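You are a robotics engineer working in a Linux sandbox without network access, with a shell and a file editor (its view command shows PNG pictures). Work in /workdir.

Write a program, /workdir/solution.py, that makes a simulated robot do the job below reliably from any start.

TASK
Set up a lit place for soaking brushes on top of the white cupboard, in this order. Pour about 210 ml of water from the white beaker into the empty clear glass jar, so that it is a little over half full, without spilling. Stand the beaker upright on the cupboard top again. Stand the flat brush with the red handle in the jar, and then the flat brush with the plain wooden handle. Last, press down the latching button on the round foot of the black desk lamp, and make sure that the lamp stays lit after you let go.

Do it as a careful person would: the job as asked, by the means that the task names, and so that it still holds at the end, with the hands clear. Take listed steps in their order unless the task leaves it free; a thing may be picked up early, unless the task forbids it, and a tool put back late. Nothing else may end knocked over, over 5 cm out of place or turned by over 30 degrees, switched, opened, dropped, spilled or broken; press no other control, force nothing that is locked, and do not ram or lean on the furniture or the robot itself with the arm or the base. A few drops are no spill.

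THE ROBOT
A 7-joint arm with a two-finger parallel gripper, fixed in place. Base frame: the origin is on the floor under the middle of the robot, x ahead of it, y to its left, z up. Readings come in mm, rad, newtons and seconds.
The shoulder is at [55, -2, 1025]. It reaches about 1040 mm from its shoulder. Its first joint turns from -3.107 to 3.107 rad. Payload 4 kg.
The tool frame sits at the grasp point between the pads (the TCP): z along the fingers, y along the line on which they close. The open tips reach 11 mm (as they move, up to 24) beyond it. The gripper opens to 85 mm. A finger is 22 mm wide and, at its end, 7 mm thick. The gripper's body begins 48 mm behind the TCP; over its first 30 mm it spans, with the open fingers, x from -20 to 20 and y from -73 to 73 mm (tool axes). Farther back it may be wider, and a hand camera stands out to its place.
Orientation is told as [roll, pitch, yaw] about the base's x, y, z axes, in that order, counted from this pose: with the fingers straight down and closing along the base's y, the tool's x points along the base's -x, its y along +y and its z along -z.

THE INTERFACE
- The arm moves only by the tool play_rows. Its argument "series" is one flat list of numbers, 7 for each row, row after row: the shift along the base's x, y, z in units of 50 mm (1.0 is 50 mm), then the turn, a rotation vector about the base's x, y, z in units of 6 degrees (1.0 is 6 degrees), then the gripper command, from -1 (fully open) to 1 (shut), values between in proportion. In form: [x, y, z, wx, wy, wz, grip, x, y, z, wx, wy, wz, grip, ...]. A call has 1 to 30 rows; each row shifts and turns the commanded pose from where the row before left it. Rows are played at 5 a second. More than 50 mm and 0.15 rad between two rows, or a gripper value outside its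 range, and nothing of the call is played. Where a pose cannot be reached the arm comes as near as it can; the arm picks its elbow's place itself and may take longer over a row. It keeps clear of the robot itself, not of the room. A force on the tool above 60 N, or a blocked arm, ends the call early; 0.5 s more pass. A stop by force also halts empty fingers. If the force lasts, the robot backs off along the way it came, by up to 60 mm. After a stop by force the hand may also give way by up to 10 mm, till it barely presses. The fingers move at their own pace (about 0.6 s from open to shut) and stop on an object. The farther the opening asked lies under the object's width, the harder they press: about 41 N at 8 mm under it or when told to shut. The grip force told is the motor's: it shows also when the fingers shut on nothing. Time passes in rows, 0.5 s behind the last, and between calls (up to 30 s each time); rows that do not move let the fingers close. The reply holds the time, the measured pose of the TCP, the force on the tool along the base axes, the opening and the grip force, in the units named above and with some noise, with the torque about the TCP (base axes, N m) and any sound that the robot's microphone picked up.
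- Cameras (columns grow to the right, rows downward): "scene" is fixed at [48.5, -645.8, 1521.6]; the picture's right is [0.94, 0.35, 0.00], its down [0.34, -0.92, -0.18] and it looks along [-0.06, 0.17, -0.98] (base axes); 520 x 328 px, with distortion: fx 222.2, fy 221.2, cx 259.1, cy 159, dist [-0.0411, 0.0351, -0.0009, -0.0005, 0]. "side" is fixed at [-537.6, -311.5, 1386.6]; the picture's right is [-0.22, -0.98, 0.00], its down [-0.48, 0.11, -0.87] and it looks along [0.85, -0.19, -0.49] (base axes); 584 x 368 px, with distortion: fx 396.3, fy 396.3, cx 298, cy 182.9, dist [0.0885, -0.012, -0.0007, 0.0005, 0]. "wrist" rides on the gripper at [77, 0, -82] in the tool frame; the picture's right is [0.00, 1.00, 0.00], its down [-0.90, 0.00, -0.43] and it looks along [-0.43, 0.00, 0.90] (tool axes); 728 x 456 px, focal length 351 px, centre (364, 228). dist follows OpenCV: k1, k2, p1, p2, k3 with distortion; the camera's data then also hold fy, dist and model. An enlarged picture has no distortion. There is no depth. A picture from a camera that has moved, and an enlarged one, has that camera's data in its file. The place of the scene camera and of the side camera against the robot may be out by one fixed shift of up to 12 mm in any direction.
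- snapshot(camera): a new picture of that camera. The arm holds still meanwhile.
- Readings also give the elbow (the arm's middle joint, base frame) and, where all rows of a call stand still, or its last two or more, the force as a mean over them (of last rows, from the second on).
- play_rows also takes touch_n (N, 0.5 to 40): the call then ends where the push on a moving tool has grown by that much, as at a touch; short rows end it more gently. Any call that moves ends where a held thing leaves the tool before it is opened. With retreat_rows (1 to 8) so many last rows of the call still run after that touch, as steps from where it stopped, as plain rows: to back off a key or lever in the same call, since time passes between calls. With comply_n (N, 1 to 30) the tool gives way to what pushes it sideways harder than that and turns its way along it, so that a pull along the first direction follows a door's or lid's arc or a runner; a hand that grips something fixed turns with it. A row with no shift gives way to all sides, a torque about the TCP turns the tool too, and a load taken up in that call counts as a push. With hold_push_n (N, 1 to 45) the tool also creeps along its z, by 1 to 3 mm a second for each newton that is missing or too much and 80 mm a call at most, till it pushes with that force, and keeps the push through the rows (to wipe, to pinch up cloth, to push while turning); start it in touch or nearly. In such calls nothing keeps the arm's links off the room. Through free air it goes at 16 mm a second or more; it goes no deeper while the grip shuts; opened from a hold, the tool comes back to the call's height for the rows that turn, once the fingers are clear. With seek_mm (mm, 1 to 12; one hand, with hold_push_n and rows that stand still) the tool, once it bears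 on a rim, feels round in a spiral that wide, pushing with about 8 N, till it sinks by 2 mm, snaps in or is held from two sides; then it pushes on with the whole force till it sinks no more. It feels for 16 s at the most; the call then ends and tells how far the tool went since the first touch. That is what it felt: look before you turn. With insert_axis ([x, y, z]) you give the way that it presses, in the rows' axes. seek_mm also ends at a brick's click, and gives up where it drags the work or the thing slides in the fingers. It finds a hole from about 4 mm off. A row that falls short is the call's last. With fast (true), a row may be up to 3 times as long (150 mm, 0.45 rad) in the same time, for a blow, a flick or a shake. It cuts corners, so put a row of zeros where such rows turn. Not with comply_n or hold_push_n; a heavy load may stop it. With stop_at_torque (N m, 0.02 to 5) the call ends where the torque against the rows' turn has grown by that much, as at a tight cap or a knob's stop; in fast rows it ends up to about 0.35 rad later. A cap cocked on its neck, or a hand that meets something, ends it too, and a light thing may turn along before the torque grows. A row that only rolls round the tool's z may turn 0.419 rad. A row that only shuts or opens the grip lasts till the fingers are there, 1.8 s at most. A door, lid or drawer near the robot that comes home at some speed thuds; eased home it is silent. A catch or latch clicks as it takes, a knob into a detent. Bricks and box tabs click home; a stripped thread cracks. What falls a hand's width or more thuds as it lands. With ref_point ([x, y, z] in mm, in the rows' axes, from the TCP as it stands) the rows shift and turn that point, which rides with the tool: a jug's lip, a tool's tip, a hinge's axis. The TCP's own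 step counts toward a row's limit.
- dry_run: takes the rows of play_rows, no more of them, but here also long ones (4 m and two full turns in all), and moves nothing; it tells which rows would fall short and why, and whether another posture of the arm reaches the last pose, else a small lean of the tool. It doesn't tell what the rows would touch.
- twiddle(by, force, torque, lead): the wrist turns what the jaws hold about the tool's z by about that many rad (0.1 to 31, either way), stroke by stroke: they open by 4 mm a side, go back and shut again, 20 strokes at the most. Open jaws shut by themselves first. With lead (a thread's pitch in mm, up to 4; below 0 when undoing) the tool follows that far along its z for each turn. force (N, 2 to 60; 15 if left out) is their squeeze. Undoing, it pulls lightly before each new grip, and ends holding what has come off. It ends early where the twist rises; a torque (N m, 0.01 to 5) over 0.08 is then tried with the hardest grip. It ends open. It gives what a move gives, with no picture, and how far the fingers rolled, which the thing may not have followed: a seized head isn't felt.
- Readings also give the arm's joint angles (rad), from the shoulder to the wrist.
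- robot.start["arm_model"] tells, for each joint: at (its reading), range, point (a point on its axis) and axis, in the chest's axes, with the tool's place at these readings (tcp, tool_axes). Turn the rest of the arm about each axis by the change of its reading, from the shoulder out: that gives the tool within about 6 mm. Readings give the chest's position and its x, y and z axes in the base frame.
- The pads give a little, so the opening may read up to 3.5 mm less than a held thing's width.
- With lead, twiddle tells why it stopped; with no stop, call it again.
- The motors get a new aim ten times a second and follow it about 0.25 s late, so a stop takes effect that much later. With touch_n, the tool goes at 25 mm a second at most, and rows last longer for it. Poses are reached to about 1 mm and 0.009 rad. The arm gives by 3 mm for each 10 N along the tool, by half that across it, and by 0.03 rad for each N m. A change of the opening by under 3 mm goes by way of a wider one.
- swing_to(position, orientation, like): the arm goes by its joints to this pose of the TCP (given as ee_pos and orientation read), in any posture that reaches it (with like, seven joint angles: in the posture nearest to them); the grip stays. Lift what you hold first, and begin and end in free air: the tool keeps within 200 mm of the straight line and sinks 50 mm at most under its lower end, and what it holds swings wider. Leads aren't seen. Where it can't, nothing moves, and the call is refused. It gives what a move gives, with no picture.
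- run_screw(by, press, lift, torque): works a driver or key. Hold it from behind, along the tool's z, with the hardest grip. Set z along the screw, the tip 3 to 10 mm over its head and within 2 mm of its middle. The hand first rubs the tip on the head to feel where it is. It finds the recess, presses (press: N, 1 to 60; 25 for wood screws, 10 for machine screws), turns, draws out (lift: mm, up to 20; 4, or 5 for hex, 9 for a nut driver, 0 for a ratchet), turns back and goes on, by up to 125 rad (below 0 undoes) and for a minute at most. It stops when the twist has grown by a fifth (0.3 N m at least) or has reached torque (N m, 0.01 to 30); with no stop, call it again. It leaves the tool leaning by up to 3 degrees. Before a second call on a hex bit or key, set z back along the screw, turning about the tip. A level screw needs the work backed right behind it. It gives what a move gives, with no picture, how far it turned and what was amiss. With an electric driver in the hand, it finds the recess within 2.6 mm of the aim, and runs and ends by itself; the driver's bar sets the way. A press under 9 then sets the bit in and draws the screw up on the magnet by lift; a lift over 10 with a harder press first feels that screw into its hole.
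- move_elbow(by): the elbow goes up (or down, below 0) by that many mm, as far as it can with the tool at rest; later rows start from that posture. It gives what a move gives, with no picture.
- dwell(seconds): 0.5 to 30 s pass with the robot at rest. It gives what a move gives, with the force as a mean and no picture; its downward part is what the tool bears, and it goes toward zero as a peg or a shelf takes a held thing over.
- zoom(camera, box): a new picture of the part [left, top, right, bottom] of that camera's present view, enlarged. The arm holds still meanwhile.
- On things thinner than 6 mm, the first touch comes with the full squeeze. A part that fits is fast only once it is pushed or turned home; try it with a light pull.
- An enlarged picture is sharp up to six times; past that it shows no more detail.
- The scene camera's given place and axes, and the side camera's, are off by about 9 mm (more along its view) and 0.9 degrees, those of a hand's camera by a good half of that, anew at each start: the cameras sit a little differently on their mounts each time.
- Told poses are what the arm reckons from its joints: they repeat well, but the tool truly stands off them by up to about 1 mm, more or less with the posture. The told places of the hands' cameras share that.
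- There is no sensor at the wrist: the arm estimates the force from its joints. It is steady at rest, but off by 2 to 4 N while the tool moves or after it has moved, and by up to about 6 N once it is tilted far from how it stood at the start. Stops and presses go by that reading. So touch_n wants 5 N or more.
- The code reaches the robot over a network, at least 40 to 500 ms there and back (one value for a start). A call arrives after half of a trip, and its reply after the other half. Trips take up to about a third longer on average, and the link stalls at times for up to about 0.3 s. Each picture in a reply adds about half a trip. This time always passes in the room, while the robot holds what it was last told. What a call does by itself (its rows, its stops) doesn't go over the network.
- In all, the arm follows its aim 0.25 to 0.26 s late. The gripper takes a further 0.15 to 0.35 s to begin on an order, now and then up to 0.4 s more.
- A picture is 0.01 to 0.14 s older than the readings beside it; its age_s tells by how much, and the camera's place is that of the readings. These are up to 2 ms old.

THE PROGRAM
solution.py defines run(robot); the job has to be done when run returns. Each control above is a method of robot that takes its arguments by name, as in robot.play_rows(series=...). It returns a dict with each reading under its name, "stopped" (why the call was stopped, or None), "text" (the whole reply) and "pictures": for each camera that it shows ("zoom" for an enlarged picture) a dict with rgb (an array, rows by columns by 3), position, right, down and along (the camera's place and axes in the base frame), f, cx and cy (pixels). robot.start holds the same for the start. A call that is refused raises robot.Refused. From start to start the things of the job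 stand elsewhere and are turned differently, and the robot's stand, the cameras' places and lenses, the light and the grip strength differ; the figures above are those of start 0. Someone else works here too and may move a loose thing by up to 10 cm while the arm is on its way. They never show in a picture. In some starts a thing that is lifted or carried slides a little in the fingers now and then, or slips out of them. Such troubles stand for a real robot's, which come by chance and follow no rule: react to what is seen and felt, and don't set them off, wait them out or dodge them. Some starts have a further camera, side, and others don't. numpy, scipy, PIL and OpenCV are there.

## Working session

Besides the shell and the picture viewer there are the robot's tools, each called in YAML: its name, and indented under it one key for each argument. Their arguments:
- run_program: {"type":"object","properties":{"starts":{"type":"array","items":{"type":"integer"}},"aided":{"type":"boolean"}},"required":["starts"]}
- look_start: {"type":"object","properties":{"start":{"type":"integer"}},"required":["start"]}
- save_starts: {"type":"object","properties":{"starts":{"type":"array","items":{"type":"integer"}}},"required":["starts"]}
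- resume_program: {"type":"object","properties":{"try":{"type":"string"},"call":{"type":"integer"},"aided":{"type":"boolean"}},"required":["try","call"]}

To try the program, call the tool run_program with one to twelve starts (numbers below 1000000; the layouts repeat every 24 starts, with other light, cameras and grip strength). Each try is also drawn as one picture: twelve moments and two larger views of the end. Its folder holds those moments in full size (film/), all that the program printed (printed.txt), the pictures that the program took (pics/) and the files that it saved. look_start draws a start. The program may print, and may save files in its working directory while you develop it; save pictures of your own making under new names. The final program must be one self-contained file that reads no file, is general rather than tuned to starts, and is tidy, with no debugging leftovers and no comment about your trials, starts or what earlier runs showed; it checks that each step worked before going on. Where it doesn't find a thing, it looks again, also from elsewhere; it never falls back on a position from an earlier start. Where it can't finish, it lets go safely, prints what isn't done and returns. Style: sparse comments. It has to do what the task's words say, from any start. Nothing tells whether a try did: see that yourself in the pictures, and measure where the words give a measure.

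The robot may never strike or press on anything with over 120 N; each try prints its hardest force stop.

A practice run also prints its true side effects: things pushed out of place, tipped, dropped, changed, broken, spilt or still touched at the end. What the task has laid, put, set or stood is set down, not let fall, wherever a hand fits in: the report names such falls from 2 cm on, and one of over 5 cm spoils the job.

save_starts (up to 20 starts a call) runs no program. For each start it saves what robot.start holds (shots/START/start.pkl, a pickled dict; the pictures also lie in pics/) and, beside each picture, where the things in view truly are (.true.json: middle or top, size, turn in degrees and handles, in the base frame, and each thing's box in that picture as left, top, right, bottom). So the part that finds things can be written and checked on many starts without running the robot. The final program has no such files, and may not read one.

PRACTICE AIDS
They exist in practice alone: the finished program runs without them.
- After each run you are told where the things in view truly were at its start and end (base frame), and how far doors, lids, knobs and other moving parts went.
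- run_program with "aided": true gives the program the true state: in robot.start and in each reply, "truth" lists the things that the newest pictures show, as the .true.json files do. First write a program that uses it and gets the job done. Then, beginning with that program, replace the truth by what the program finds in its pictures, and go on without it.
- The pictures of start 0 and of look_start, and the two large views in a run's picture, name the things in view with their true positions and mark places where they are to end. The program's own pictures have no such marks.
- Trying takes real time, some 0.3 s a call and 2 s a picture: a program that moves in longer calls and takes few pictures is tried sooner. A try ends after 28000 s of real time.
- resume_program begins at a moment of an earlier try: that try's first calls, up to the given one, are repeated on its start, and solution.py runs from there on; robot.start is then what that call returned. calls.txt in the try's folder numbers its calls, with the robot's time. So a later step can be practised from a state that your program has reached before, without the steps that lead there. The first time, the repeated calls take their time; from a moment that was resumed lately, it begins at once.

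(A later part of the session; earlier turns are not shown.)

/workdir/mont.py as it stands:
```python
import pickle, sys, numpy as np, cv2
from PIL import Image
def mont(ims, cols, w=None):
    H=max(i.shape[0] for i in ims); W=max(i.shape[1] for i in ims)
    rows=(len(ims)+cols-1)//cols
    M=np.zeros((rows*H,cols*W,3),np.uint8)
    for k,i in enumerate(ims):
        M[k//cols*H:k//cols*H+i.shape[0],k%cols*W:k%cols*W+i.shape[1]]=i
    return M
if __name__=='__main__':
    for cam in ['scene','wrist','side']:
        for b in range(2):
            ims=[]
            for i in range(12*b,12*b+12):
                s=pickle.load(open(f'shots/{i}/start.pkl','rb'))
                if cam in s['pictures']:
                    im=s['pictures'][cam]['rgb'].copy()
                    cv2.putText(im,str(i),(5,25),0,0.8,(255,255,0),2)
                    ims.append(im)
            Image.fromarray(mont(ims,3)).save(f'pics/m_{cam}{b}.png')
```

View /workdir/pics/m_scene0.png

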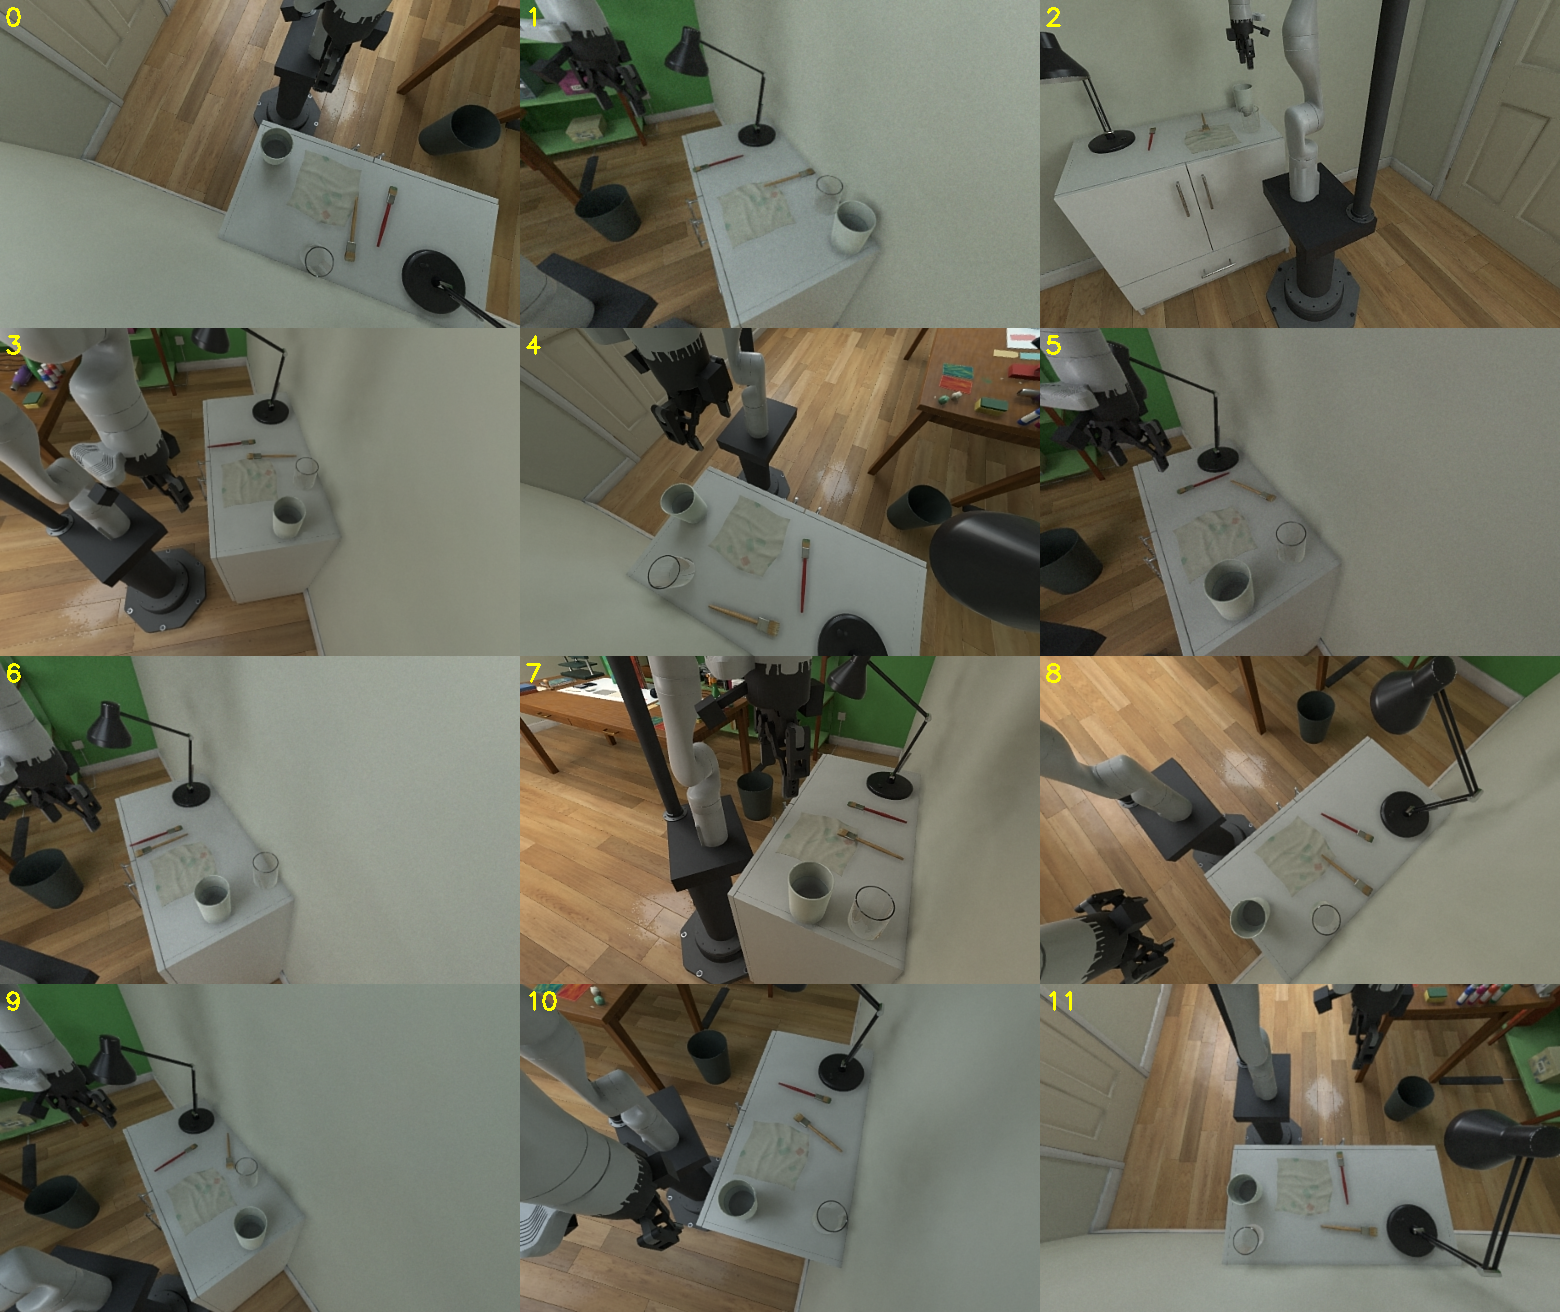

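View /workdir/pics/m_wrist0.png

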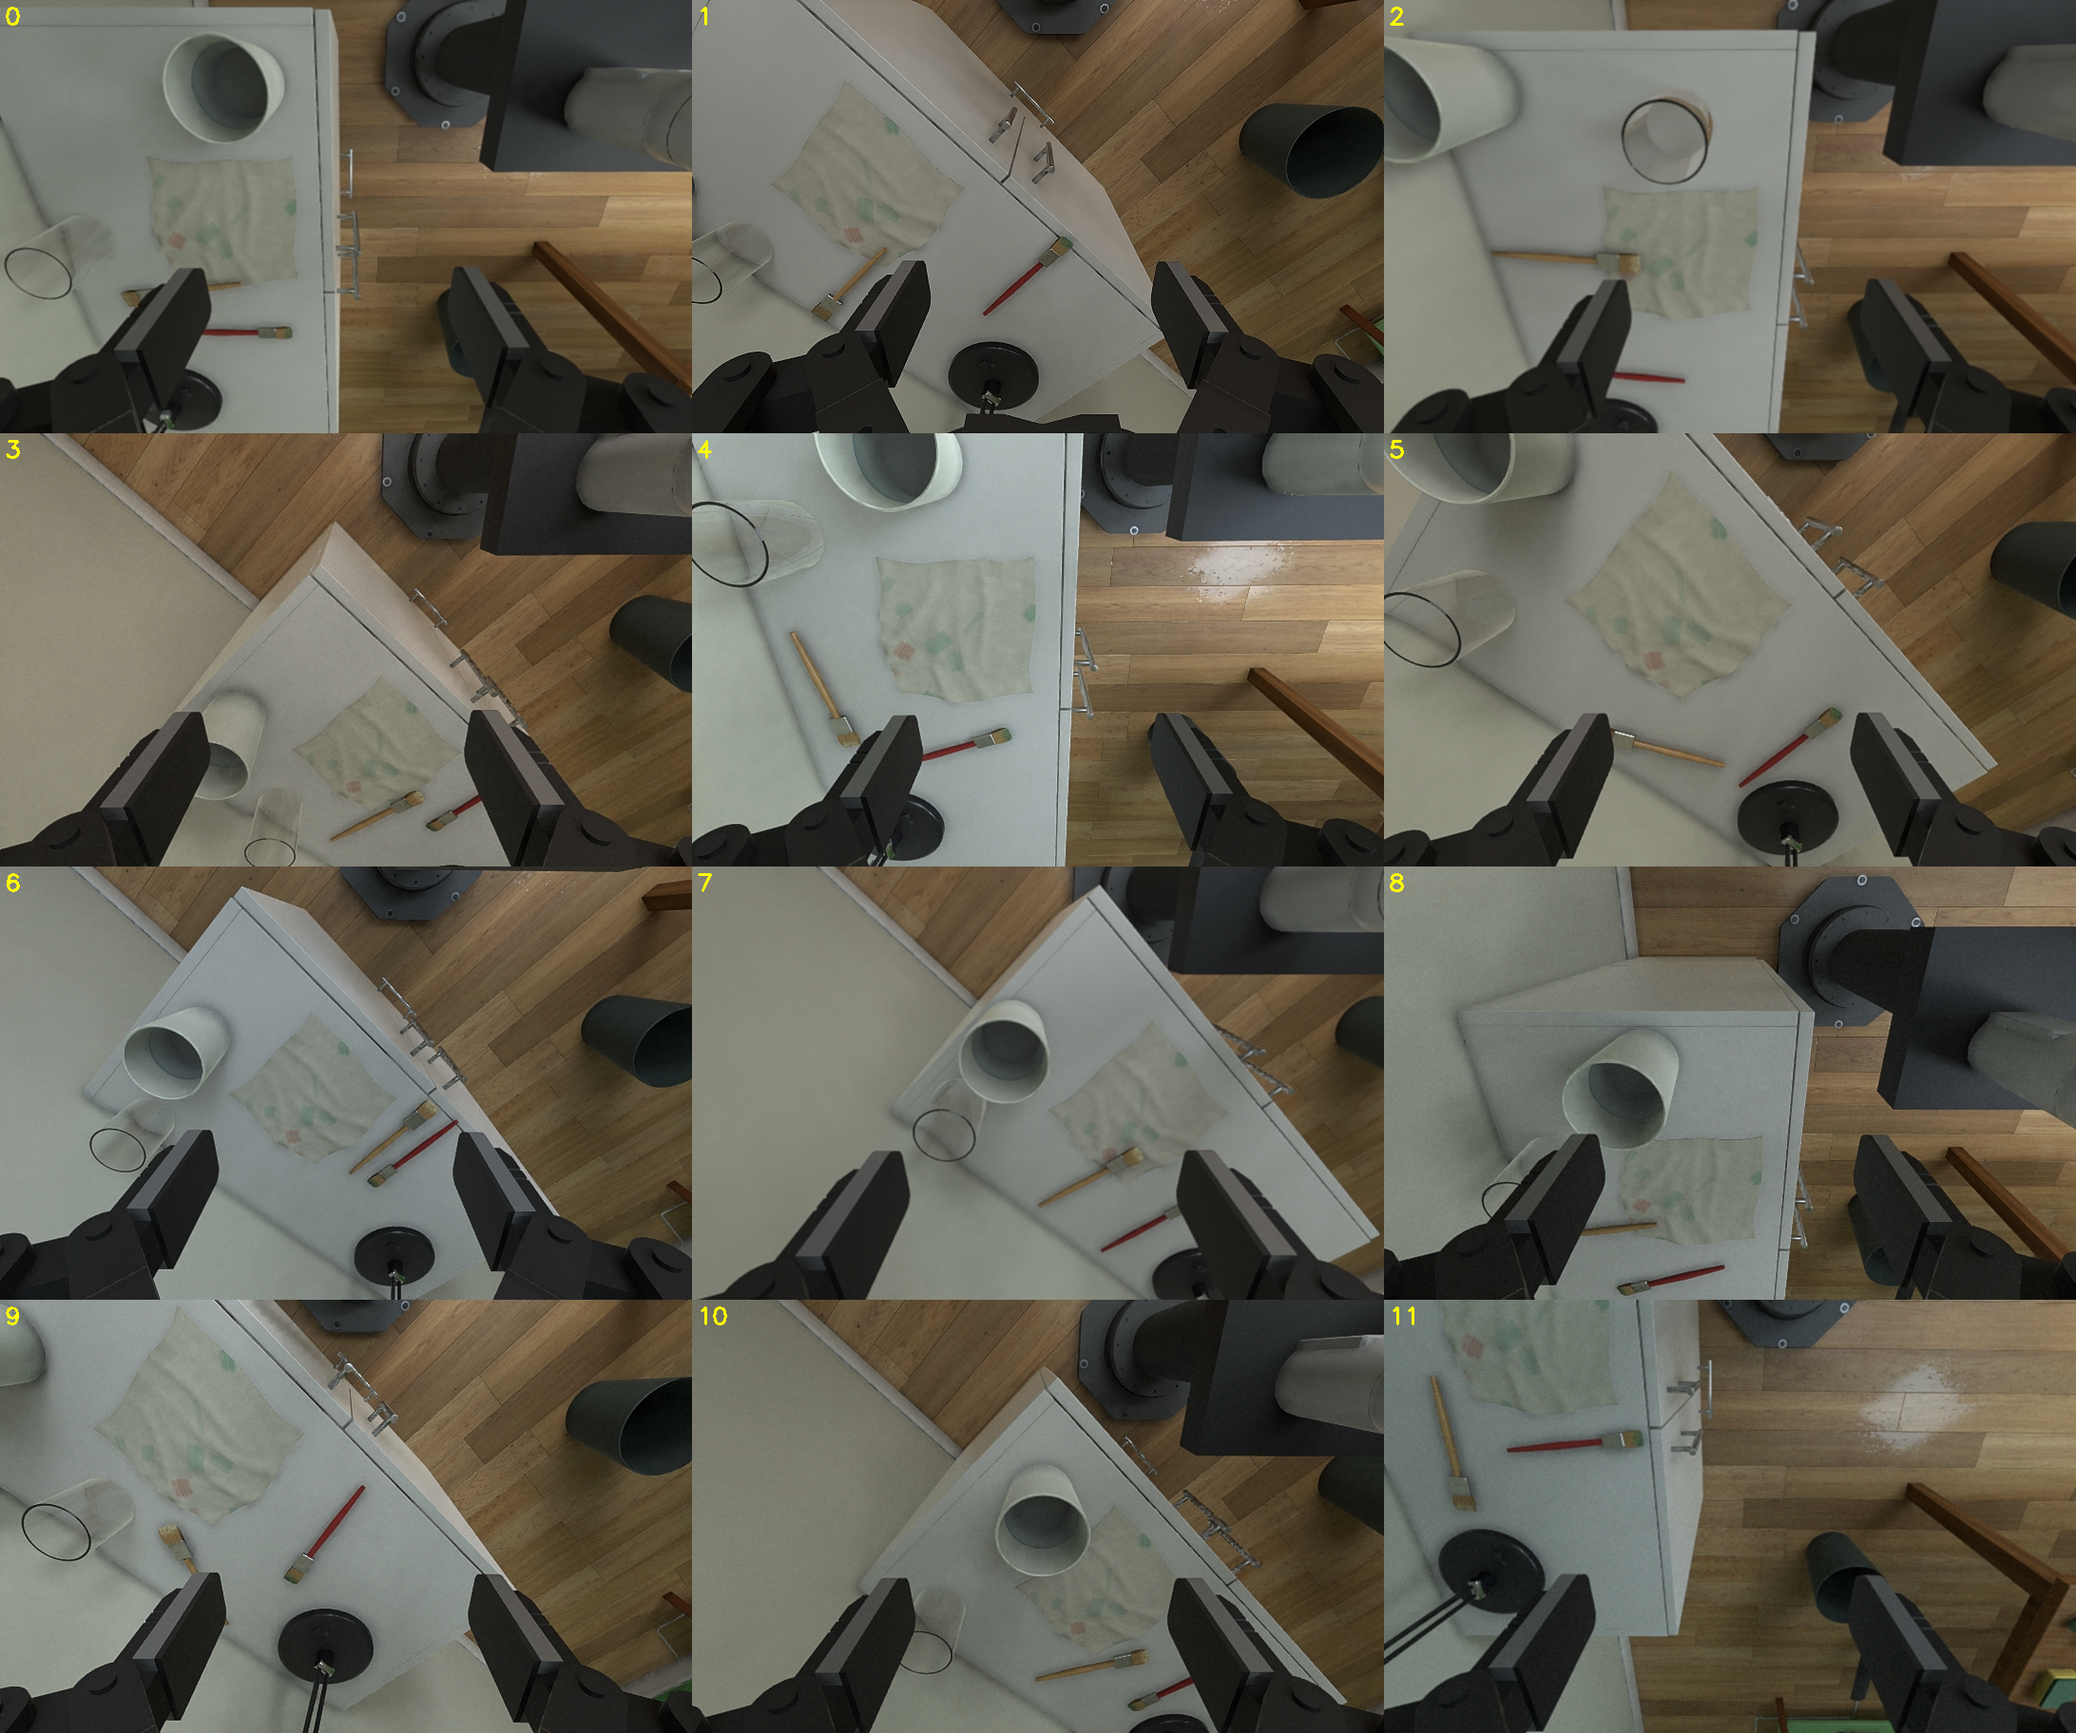

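View /workdir/pics/m_side0.png

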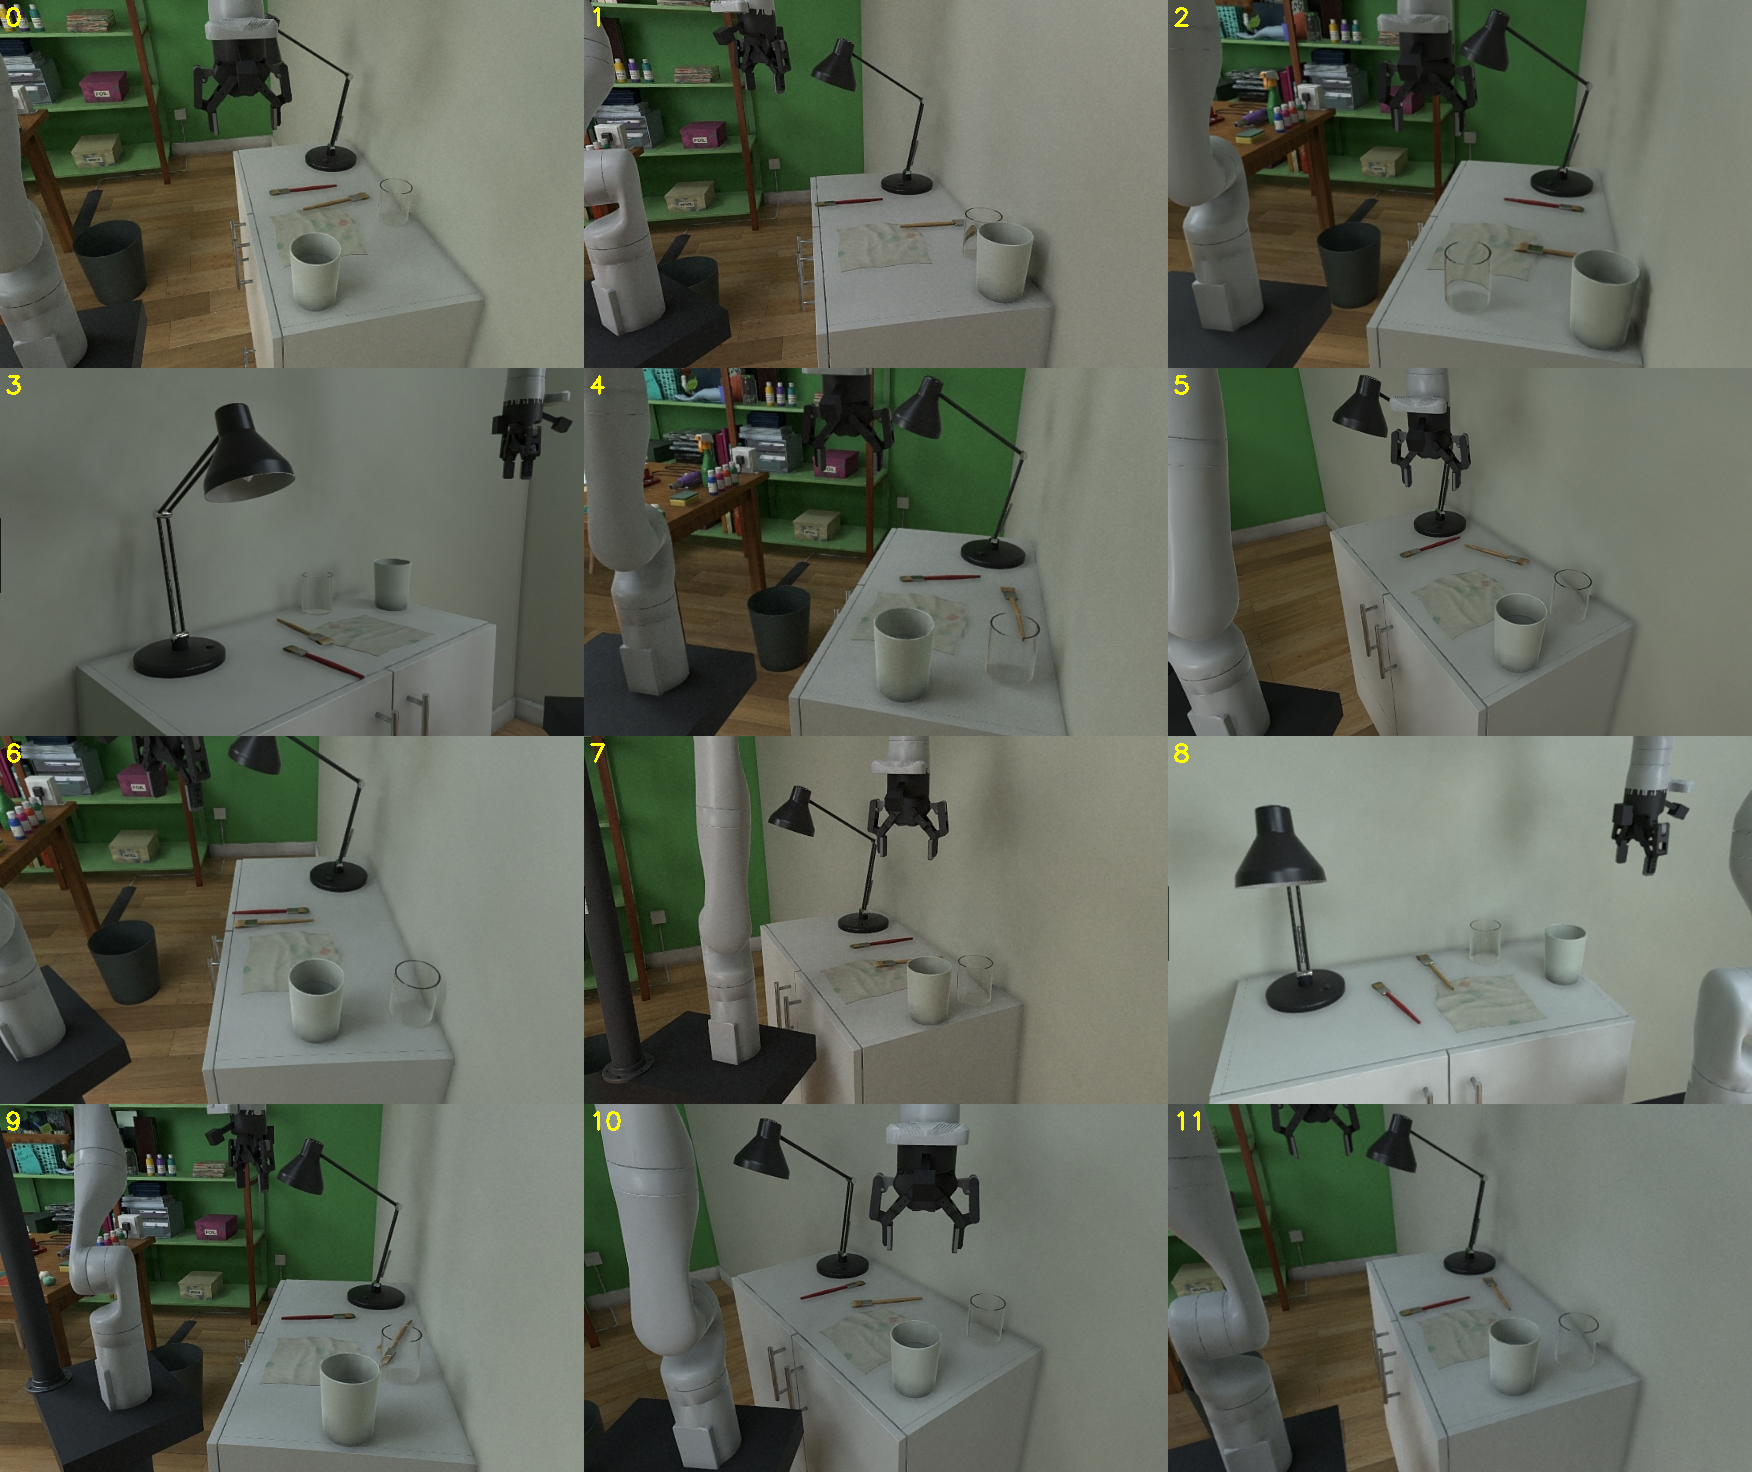

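```bash
cd /workdir; cat > summ2.py <<'E'
import pickle, json, glob, sys, numpy as np
def load(i):
    T={}
    for f in glob.glob(f'shots/{i}/pics/*.true.json'):
        for t in json.load(open(f))['things']:
            T[t['name']+('_top' if 'top' in t else '')]=t
    return T
if __name__=='__main__':
  for i in range(24):
    T=load(i)
    c=T['supply cupboard top_top']; a=np.radians(c['yaw']-180)
    R=np.array([[np.cos(a),np.sin(a)],[-np.sin(a),np.cos(a)]])
    f=lambda p:(R@(np.array(p[:2])-c['top'][:2])).round().astype(int).tolist()
    w=lambda y:int((y-(c['yaw']-180)+180)%360-180)
    s=pickle.load(open(f'shots/{i}/start.pkl','rb'))
    print(i,int(c['yaw']),'sh',f([55,-2]),'ee',f(s['ee_pos']),'bk',f(T['white beaker']['centre']),'jar',f(T['water jar']['centre']),'red',f(T['red flat brush']['centre']),w(T['red flat brush']['yaw']),'wood',f(T['wooden paste brush']['centre']),w(T['wooden paste brush']['yaw']),'sw',f(T['desk lamp switch']['centre']) if 'desk lamp switch' in T else None, 'cam',f(s['pictures']['scene']['position']),int(s['pictures']['scene']['position'][2]))
    if 'desk lamp' in T: print(T['desk lamp'],f(T['desk lamp']['centre']))
E
python3 summ2.py; python3 -c "
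from PIL import Image
im=Image.open('/workdir/shots/2/pics/000_side.png').crop((250,200,500,368)).resize((1000,672),Image.LANCZOS); im.save('/workdir/pics/a.png')"
```

```text
0 180 sh [-295, 596] ee [-276, 229] bk [-321, 121] jar [-107, -143] red [79, 46] 89 wood [-9, -27] -81 sw [203, -60] cam [-302, -48] 1521
1 -135 sh [-213, 558] ee [-21, 300] bk [-341, -124] jar [-209, -145] red [134, 112] 92 wood [-57, -98] -91 sw [204, -59] cam [-552, 201] 1369
2 180 sh [-345, 496] ee [-296, 136] bk [-344, -142] jar [-305, 72] red [104, -45] -98 wood [-127, -92] 85 sw [203, -60] cam [-9, 1130] 1371
3 -135 sh [-213, 558] ee [-384, 246] bk [-337, -30] jar [-165, -134] red [70, 108] -90 wood [-22, -40] 82 sw [204, -59] cam [-661, 101] 1525
4 180 sh [-345, 496] ee [-218, 168] bk [-333, 47] jar [-255, -123] red [71, 31] 109 wood [-34, -142] 10 sw [203, -60] cam [-6, 10] 1356
5 -135 sh [-163, 557] ee [-120, 142] bk [-338, 85] jar [-297, -99] red [135, 8] 92 wood [0, -123] -154 sw [203, -60] cam [-609, 92] 1369
6 -135 sh [-263, 557] ee [-225, 229] bk [-319, 25] jar [-294, -157] red [69, 107] -90 wood [20, 100] 92 sw [203, -60] cam [-709, 94] 1528
7 -135 sh [-213, 408] ee [-367, 91] bk [-352, 24] jar [-334, -109] red [67, -69] 84 wood [-90, -73] 80 sw [204, -59] cam [-658, -39] 1369
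8 180 sh [-345, 496] ee [-418, 123] bk [-338, 16] jar [-191, -129] red [66, 17] -71 wood [-51, -92] -80 sw [203, -60] cam [-175, 3] 1522
9 -135 sh [-213, 457] ee [-4, 213] bk [-347, -9] jar [-164, -112] red [93, 70] -80 wood [4, -127] 154 sw [203, -60] cam [-555, 100] 1527
{'name': 'desk lamp', 'centre': [697.0, 10.0, 1028.0], 'size': [170.0, 374.0, 456.0], 'yaw': -135.0, 'tilt': 0, 'foot_top_z': [800.0, 1256.0], 'box': [87, 50, 215, 151]} [250, 12]
10 -135 sh [-163, 458] ee [-378, 167] bk [-310, 106] jar [-287, -134] red [126, 23] -98 wood [-21, -56] 62 sw None cam [-389, -8] 1523
11 180 sh [-295, 496] ee [-22, 313] bk [-317, 41] jar [-301, -111] red [23, 94] 96 wood [33, -88] -6 sw [203, -60] cam [-130, 5] 1522
12 -180 sh [-345, 496] ee [-259, 149] bk [-324, -101] jar [-175, -149] red [88, 26] -120 wood [-13, 13] 87 sw [203, -60] cam [-343, 3] 1362
13 -135 sh [-263, 407] ee [-268, 73] bk [-326, 151] jar [-349, -59] red [92, 47] 100 wood [-45, -138] -169 sw [203, -60] cam [-606, 67] 1366
14 -135 sh [-163, 508] ee [-98, 186] bk [-309, 144] jar [-351, -87] red [78, 0] -76 wood [-22, -145] -2 sw [204, -59] cam [-506, 147] 1528
15 -135 sh [-213, 457] ee [-261, 122] bk [-324, -130] jar [-176, -110] red [100, 49] -66 wood [-12, -134] 19 sw [203, -60] cam [-444, -7] 1521
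16 -135 sh [-262, 457] ee [-41, 224] bk [-308, 125] jar [-351, -129] red [78, 44] 71 wood [-156, -141] 147 sw [203, -60] cam [-601, 100] 1370
17 -135 sh [-213, 558] ee [59, 249] bk [-311, -38] jar [-167, -158] red [83, -33] -73 wood [-25, -42] 96 sw [204, -59] cam [-433, 88] 1366
{'name': 'desk lamp', 'centre': [768.0, -60.0, 1028.0], 'size': [170.0, 374.0, 456.0], 'yaw': -135.0, 'tilt': 0, 'foot_top_z': [800.0, 1256.0], 'box': [205, -13, 326, 120]} [250, 13]
18 -135 sh [-213, 457] ee [-276, 123] bk [-361, -123] jar [-244, -124] red [52, 123] 70 wood [6, -94] -41 sw [203, -60] cam [-551, 106] 1369
19 180 sh [-295, 496] ee [48, 267] bk [-351, 117] jar [-262, -143] red [77, -37] 98 wood [-27, -84] -107 sw [203, -60] cam [-294, 4] 1522
{'name': 'desk lamp', 'centre': [600.0, -486.0, 1028.0], 'size': [170.0, 374.0, 456.0], 'yaw': 180.0, 'tilt': 0, 'foot_top_z': [800.0, 1256.0], 'box': [357, -18, 476, 167]} [250, 12]
20 -135 sh [-163, 407] ee [-265, 77] bk [-304, 103] jar [-170, -142] red [66, 64] -106 wood [49, -127] 43 sw [203, -60] cam [538, 604] 1372
21 -135 sh [-262, 408] ee [-228, 79] bk [-354, 150] jar [-277, -98] red [97, 28] -76 wood [-120, -100] -51 sw [204, -59] cam [-602, 49] 1370
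22 -135 sh [-213, 408] ee [-418, 111] bk [-351, 26] jar [-228, -109] red [62, 92] 132 wood [-1, -117] -160 sw [204, -59] cam [247, 630] 1371
23 -135 sh [-163, 508] ee [8, 235] bk [-348, 13] jar [-281, -148] red [94, 71] 104 wood [-30, -48] -78 sw [204, -59] cam [-504, 160] 1525
```

View /workdir/pics/a.png

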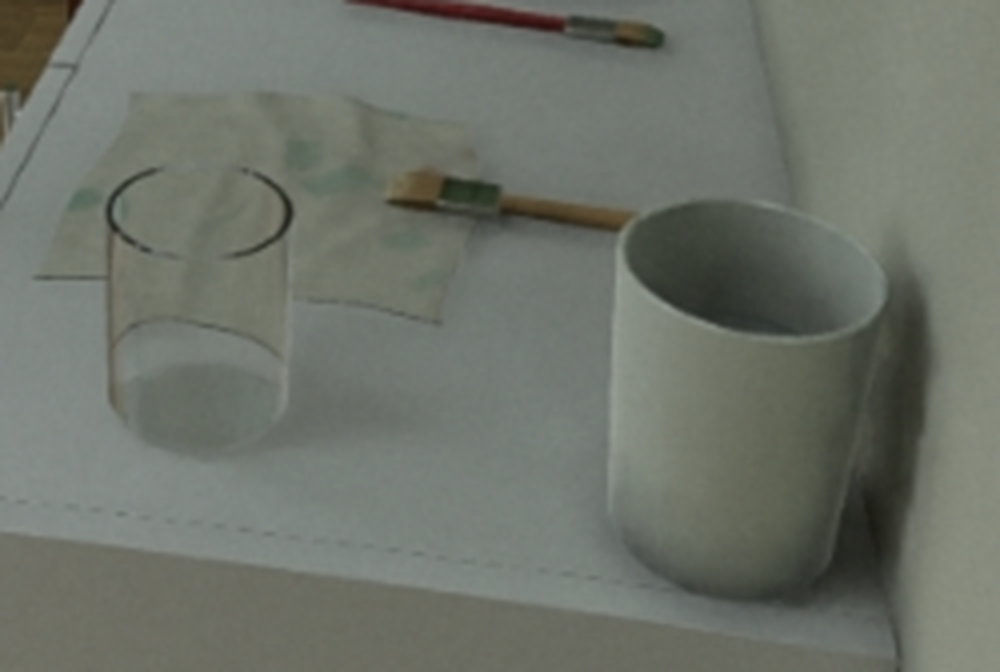

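```bash
mkdir -p /workdir/dev; cd /workdir; cat > dev/base.py <<'E'
import numpy as np, pickle, time
from scipy.spatial.transform import Rotation as Rot
R0=np.diag([-1.,1,-1])
def rot(v): return Rot.from_rotvec(v).as_matrix()
def rv(R): return Rot.from_matrix(R).as_rotvec()
def ori2R(o): return Rot.from_euler('xyz',o).as_matrix()@R0
def R2ori(R): return Rot.from_matrix(R@R0).as_euler('xyz')
X,Y,Z=np.eye(3)
class A:
    def __init__(s,robot):
        s.r=robot; s.last=robot.start; s.g=-1.; s.log=[]
        s.p=np.array(s.last['ee_pos'],float); s.R=ori2R(s.last['orientation'])
    def take(s,r,tag=''):
        s.last=r
        print(tag,r.get('clock'),r.get('ee_pos'),r.get('orientation'),'F',r.get('contact_force'),'T',r.get('ft_torque'),'op',r.get('opening'),r.get('gripper_force'),'q',r.get('joint angles'),r['stopped'],list(r['pictures']))
        return r
    def sync(s):
        s.p=np.array(s.last['ee_pos'],float); s.R=ori2R(s.last['orientation'])
    def go(s,p=None,R=None,g=None,step=40,astep=.12,tag='go',**kw):
        p=s.p if p is None else np.array(p,float); R=s.R if R is None else R
        if g is not None: s.g=g
        d=p-s.p; w=rv(R@s.R.T)
        n=max(1,int(np.ceil(max(np.linalg.norm(d)/step,np.linalg.norm(w)/astep))))
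        row=list(d/n/50)+list(np.degrees(w)/n/6)+[s.g]
        while n>0:
            k=min(n,30); n-=k
            r=s.take(s.r.play_rows(series=[float(x) for x in row]*k,**kw),tag)
            if r['stopped']: s.sync(); print(r['text']); return r
        s.p,s.R=p,R
        return r
    def snap(s,cam,name):
        r=s.r.snapshot(camera=cam); s.log.append((name,r['pictures'][cam],r.get('truth'))); return r
    def zoom(s,cam,box,name):
        r=s.r.zoom(camera=cam,box=[int(b) for b in box]); s.log.append((name,r['pictures']['zoom'],r.get('truth'))); return r
    def save(s): pickle.dump(s.log,open('log.pkl','wb'))
def truth(r):
    T={}
    for t in r['truth']: T[t['name']+('_top' if 'top' in t else '')]=t
    return T
def down(yaw): return rot(Z*np.radians(yaw))@R0
E
cat > dev/p1.py <<'E'
def run(robot):
    a=A(robot); print(robot.start['truth']); print([m for m in dir(robot) if not m.startswith('_')])
    T=truth(robot.start)
    b=np.array(T['white beaker']['centre']); j=np.array(T['water jar']['centre'])
    a.zoom('side',[270,220,370,320],'bk_side')
    a.zoom('side',[350,160,450,240],'jar_side')
    r=a.go([b[0]+77,b[1],1000],rot(Y*np.radians(0))@R0); print(r['text'])
    a.snap('wrist','bk_top')
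    a.go([b[0]+0,b[1],1000]); a.snap('wrist','bk_top2')
    a.go([b[0]+0,b[1],1100])
    a.go([j[0],j[1]+80,1100])
    a.go([j[0],j[1]+80,950]); a.snap('wrist','jar_top')
    a.go([350,-590,900]); a.snap('wrist','brush')
    a.go([440,-640,900]); a.snap('wrist','lamp')
    a.zoom('wrist',[250,100,480,300],'lampz')
    a.snap('side','side')
    print(robot.dry_run(series=[0,0,0,0,0,-10,-1,0,0,0,0,0,-10,-1])['text'])
    a.go([300,-600,1100])
    a.save()
E
cat dev/base.py dev/p1.py > solution.py
```

```text
(no output)
```

run_program:
  starts: [0]
  aided: true

```text
start 0: the program ran to its end; ended at 13 s after 18 calls; force stops 0; side effects: none; picture: runs/003_start0/film.png
truly, at the start (base frame, mm): white beaker middle [29.0, -477.0, 860.0], turned -25.0 degrees; water jar middle [243.0, -741.0, 847.0], turned -20.0 degrees; supply cupboard top top [350.0, -598.0, 800.0], turned 180.0 degrees; red flat brush middle [429.0, -552.0, 805.0], turned 89.0 degrees; water jar top [243.0, -741.0, 805.0], turned -20.0 degrees; wooden paste brush middle [341.0, -625.0, 805.0], turned -81.0 degrees; desk lamp switch middle [553.0, -658.0, 822.0], slid to -0.0 (shut 0.0, open 2.0); paint rag middle [225.0, -534.0, 801.0], its own corners [[121.0, -432.0, 801.0], [120.0, -627.0, 801.0], [316.0, -630.0, 802.0], [318.0, -435.0, 802.0]], 100% lying open
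truly, at the end (base frame, mm): white beaker middle [29.0, -477.0, 860.0], turned -25.0 degrees; water jar middle [243.0, -741.0, 847.0], turned -20.0 degrees; supply cupboard top top [350.0, -598.0, 800.0], turned 180.0 degrees; red flat brush middle [429.0, -552.0, 805.0], turned 89.0 degrees; water jar top [243.0, -741.0, 805.0], turned -20.0 degrees; wooden paste brush middle [341.0, -625.0, 805.0], turned -81.0 degrees; desk lamp switch middle [553.0, -658.0, 822.0], slid to -0.0 (shut 0.0, open 2.0); paint rag middle [225.0, -534.0, 801.0], its own corners [[121.0, -432.0, 801.0], [120.0, -627.0, 801.0], [316.0, -630.0, 802.0], [318.0, -435.0, 802.0]], 100% lying open; desk lamp middle [600.0, -586.0, 1028.0], turned 180.0 degrees
truly, parts that move: desk lamp switch slides from 0 (shut) to 2 (open) mm: -0 at the start, -0 to -0 on the way, -0 at the end; right supply cupboard door turns from 0 (shut) to 108 (open) degrees: 0 at the start, 0 to 0 on the way, 0 at the end; left supply cupboard door turns from 0 (shut) to 108 (open) degrees: 0 at the start, 0 to 0 on the way, 0 at the end
 10.0], 'yaw': -81.0, 'tilt': 1, 'foot_top_z': [799.0, 812.0]}, {'name': 'desk lamp switch', 'centre': [553.0, -658.0, 822.0], 'handles': [[553.0, -658.0, 825.0]], 'moves': 'slides', 'axis': [0.0, 0.0, -1.0], 'now': -0.0, 'shut_open': [0.0, 2.0]}, {'name': 'paint rag', 'centre': [225.0, -534.0, 801.0], 'corners': [[316.0, -630.0, 802.0], [318.0, -435.0, 802.0], [121.0, -432.0, 801.0], [120.0, -627.0, 801.0]], 'top_z': 804.0, 'own_corners': [[121.0, -432.0, 801.0], [120.0, -627.0, 801.0], [316.0, -630.0, 802.0], [318.0, -435.0, 802.0]], 'lies_open': 1.0}]
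['Refused', 'start']
go 1.8 [106.3, -477.3, 1000.0] [0.002, 0.0, 0.0] F [1.3, -1.6, -0.7] T [0.13, 0.24, -0.02] op 85.1 0.1 q [-1.25, 0.452, 0.351, 1.443, -0.157, 1.276, -1.527] None []
clock: 1.8
ee_pos: [106.3, -477.3, 1000.0]
orientation: [0.002, 0.0, 0.0]
contact_force: [1.3, -1.6, -0.7]
ft_torque: [0.13, 0.24, -0.02]
opening: 85.1
gripper_force: 0.1
joint angles: [-1.25, 0.452, 0.351, 1.443, -0.157, 1.276, -1.527]
elbow: [113.0, -178.0, 1402.1]
joints allow a turn about the tool's z of: [2.269, -5.585]
chest position: [-0.0, 0.2, 1024.9]
chest axes: [[1.0, 0.0, 0.0], [0.0, 1.0, 0.0], [0.0, 0.0, 1.0]]
go 2.8 [29.3, -477.0, 999.8] [0.0, -0.003, 0.0] F [0.0, 0.4, -1.4] T [-0.06, -0.23, -0.04] op 85.1 0.0 q [-1.415, 0.445, 0.346, 1.452, -0.157, 1.271, -1.365] None []
go 4.1 [28.7, -477.0, 1100.2] [-0.002, 0.002, 0.0] F [-0.1, 0.0, -1.0] T [-0.19, -0.29, 0.03] op 85.1 0.0 q [-1.408, 0.403, 0.377, 1.194, -0.145, 1.567, -1.384] None []
go 6.2 [187.0, -612.7, 1099.7] [-0.002, 0.002, -0.002] F [1.6, 0.7, 0.2] T [0.02, 0.22, 0.0] op 85.1 0.1 q [-1.358, 0.963, 0.134, 0.126, -0.122, 2.051, -1.765] None []
go 7.9 [188.2, -612.8, 950.1] [0.0, 0.002, 0.0] F [0.1, 1.2, 1.3] T [-0.21, 0.07, -0.02] op 85.1 0.0 q [-1.309, 0.845, 0.148, 0.871, -0.11, 1.433, -1.719] None []
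go 9.4 [294.0, -541.3, 899.5] [-0.002, 0.005, -0.001] F [0.3, -1.9, 1.9] T [0.07, -0.04, 0.01] op 85.1 0.1 q [-1.1, 0.784, 0.126, 1.161, -0.089, 1.204, -1.922] None []
go 10.7 [384.3, -591.4, 899.2] [0.002, 0.005, -0.002] F [-0.6, -1.3, 1.6] T [0.17, -0.14, 0.03] op 85.1 0.1 q [-1.03, 1.038, 0.145, 0.628, -0.122, 1.485, -2.028] None []
would fall short: row 2 (row 2: joint 7 at its end (1 is at the shoulder); short by 0.0 mm and 0.733 rad; another posture of the arm reaches the last pose)
go 13.1 [244.9, -551.1, 1099.5] [-0.002, 0.0, 0.0] F [1.2, 0.1, 1.4] T [0.07, 0.19, -0.04] op 85.1 0.0 q [-1.204, 0.705, 0.136, 0.661, -0.091, 1.777, -1.854] None []
```

```bash
cd /workdir; ls -R runs/003_start0 | head -60; cat runs/003_start0/calls.txt; cat > dev/show.py <<'E'
import pickle, sys, numpy as np, cv2
from PIL import Image
sys.path.insert(0,'/workdir')
from mont import mont
L=pickle.load(open(sys.argv[1]+'/log.pkl','rb'))
cols=int(sys.argv[2]); names=sys.argv[3:]
ims=[]
for n,p,*_ in L:
    if names and not any(n==x or (x.endswith('*') and n.startswith(x[:-1])) for x in names): continue
    im=p['rgb'].copy(); cv2.putText(im,n,(5,20),0,0.6,(255,255,0),1); ims.append(im)
    print(n,im.shape,p['position'],p['f'])
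Image.fromarray(mont(ims,cols)).save('/workdir/pics/a.png')
E
python3 dev/show.py runs/003_start0 3
```

```text
runs/003_start0:
calls.txt
film
film.png
log.pkl
pics
printed.txt
solution.py

runs/003_start0/film:
00_0s.png
01_0s.png
02_6s.png
03_6s.png
04_6s.png
05_6s.png
06_13s.png
07_13s.png
08_13s.png
09_13s.png
10_13s.png
11_13s.png

runs/003_start0/pics:
000_scene.json
000_scene.png
000_side.json
000_side.png
000_wrist.json
000_wrist.png
001_zoom.json
001_zoom.png
002_zoom.json
002_zoom.png
004_wrist.json
004_wrist.png
006_wrist.json
006_wrist.png
011_wrist.json
011_wrist.png
013_wrist.json
013_wrist.png
015_wrist.json
015_wrist.png
016_zoom.json
016_zoom.png
017_side.json
017_side.png
1 0.1 s zoom
2 0.2 s zoom
3 1.8 s play_rows
4 1.8 s snapshot
5 2.8 s play_rows
6 2.9 s snapshot
7 4.1 s play_rows
8 6.2 s play_rows
9 7.9 s play_rows
10 8.0 s snapshot
11 9.4 s play_rows
12 9.5 s snapshot
13 10.7 s play_rows
14 10.8 s snapshot
15 10.9 s zoom
16 11.0 s snapshot
17 11.1 s dry_run
18 13.1 s play_rows
bk_side (372, 584, 3) [-537.6 -311.5 1386.6] 1492.4
jar_side (372, 584, 3) [-537.6 -311.5 1386.6] 1848.9
bk_top (456, 728, 3) [  28.9 -477.  1080.4] 351.1
bk_top2 (456, 728, 3) [ -48.3 -476.7 1080.4] 351.1
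jar_top (456, 728, 3) [ 110.9 -612.1 1030.5] 351.1
brush (456, 728, 3) [ 217.7 -540.9  980.6] 351.1
lamp (456, 728, 3) [ 308.  -591.1  980.1] 351.1
lampz (456, 728, 3) [ 308.  -591.1  980.1] 800.4
side (368, 584, 3) [-537.6 -311.5 1386.6] 396.3
```

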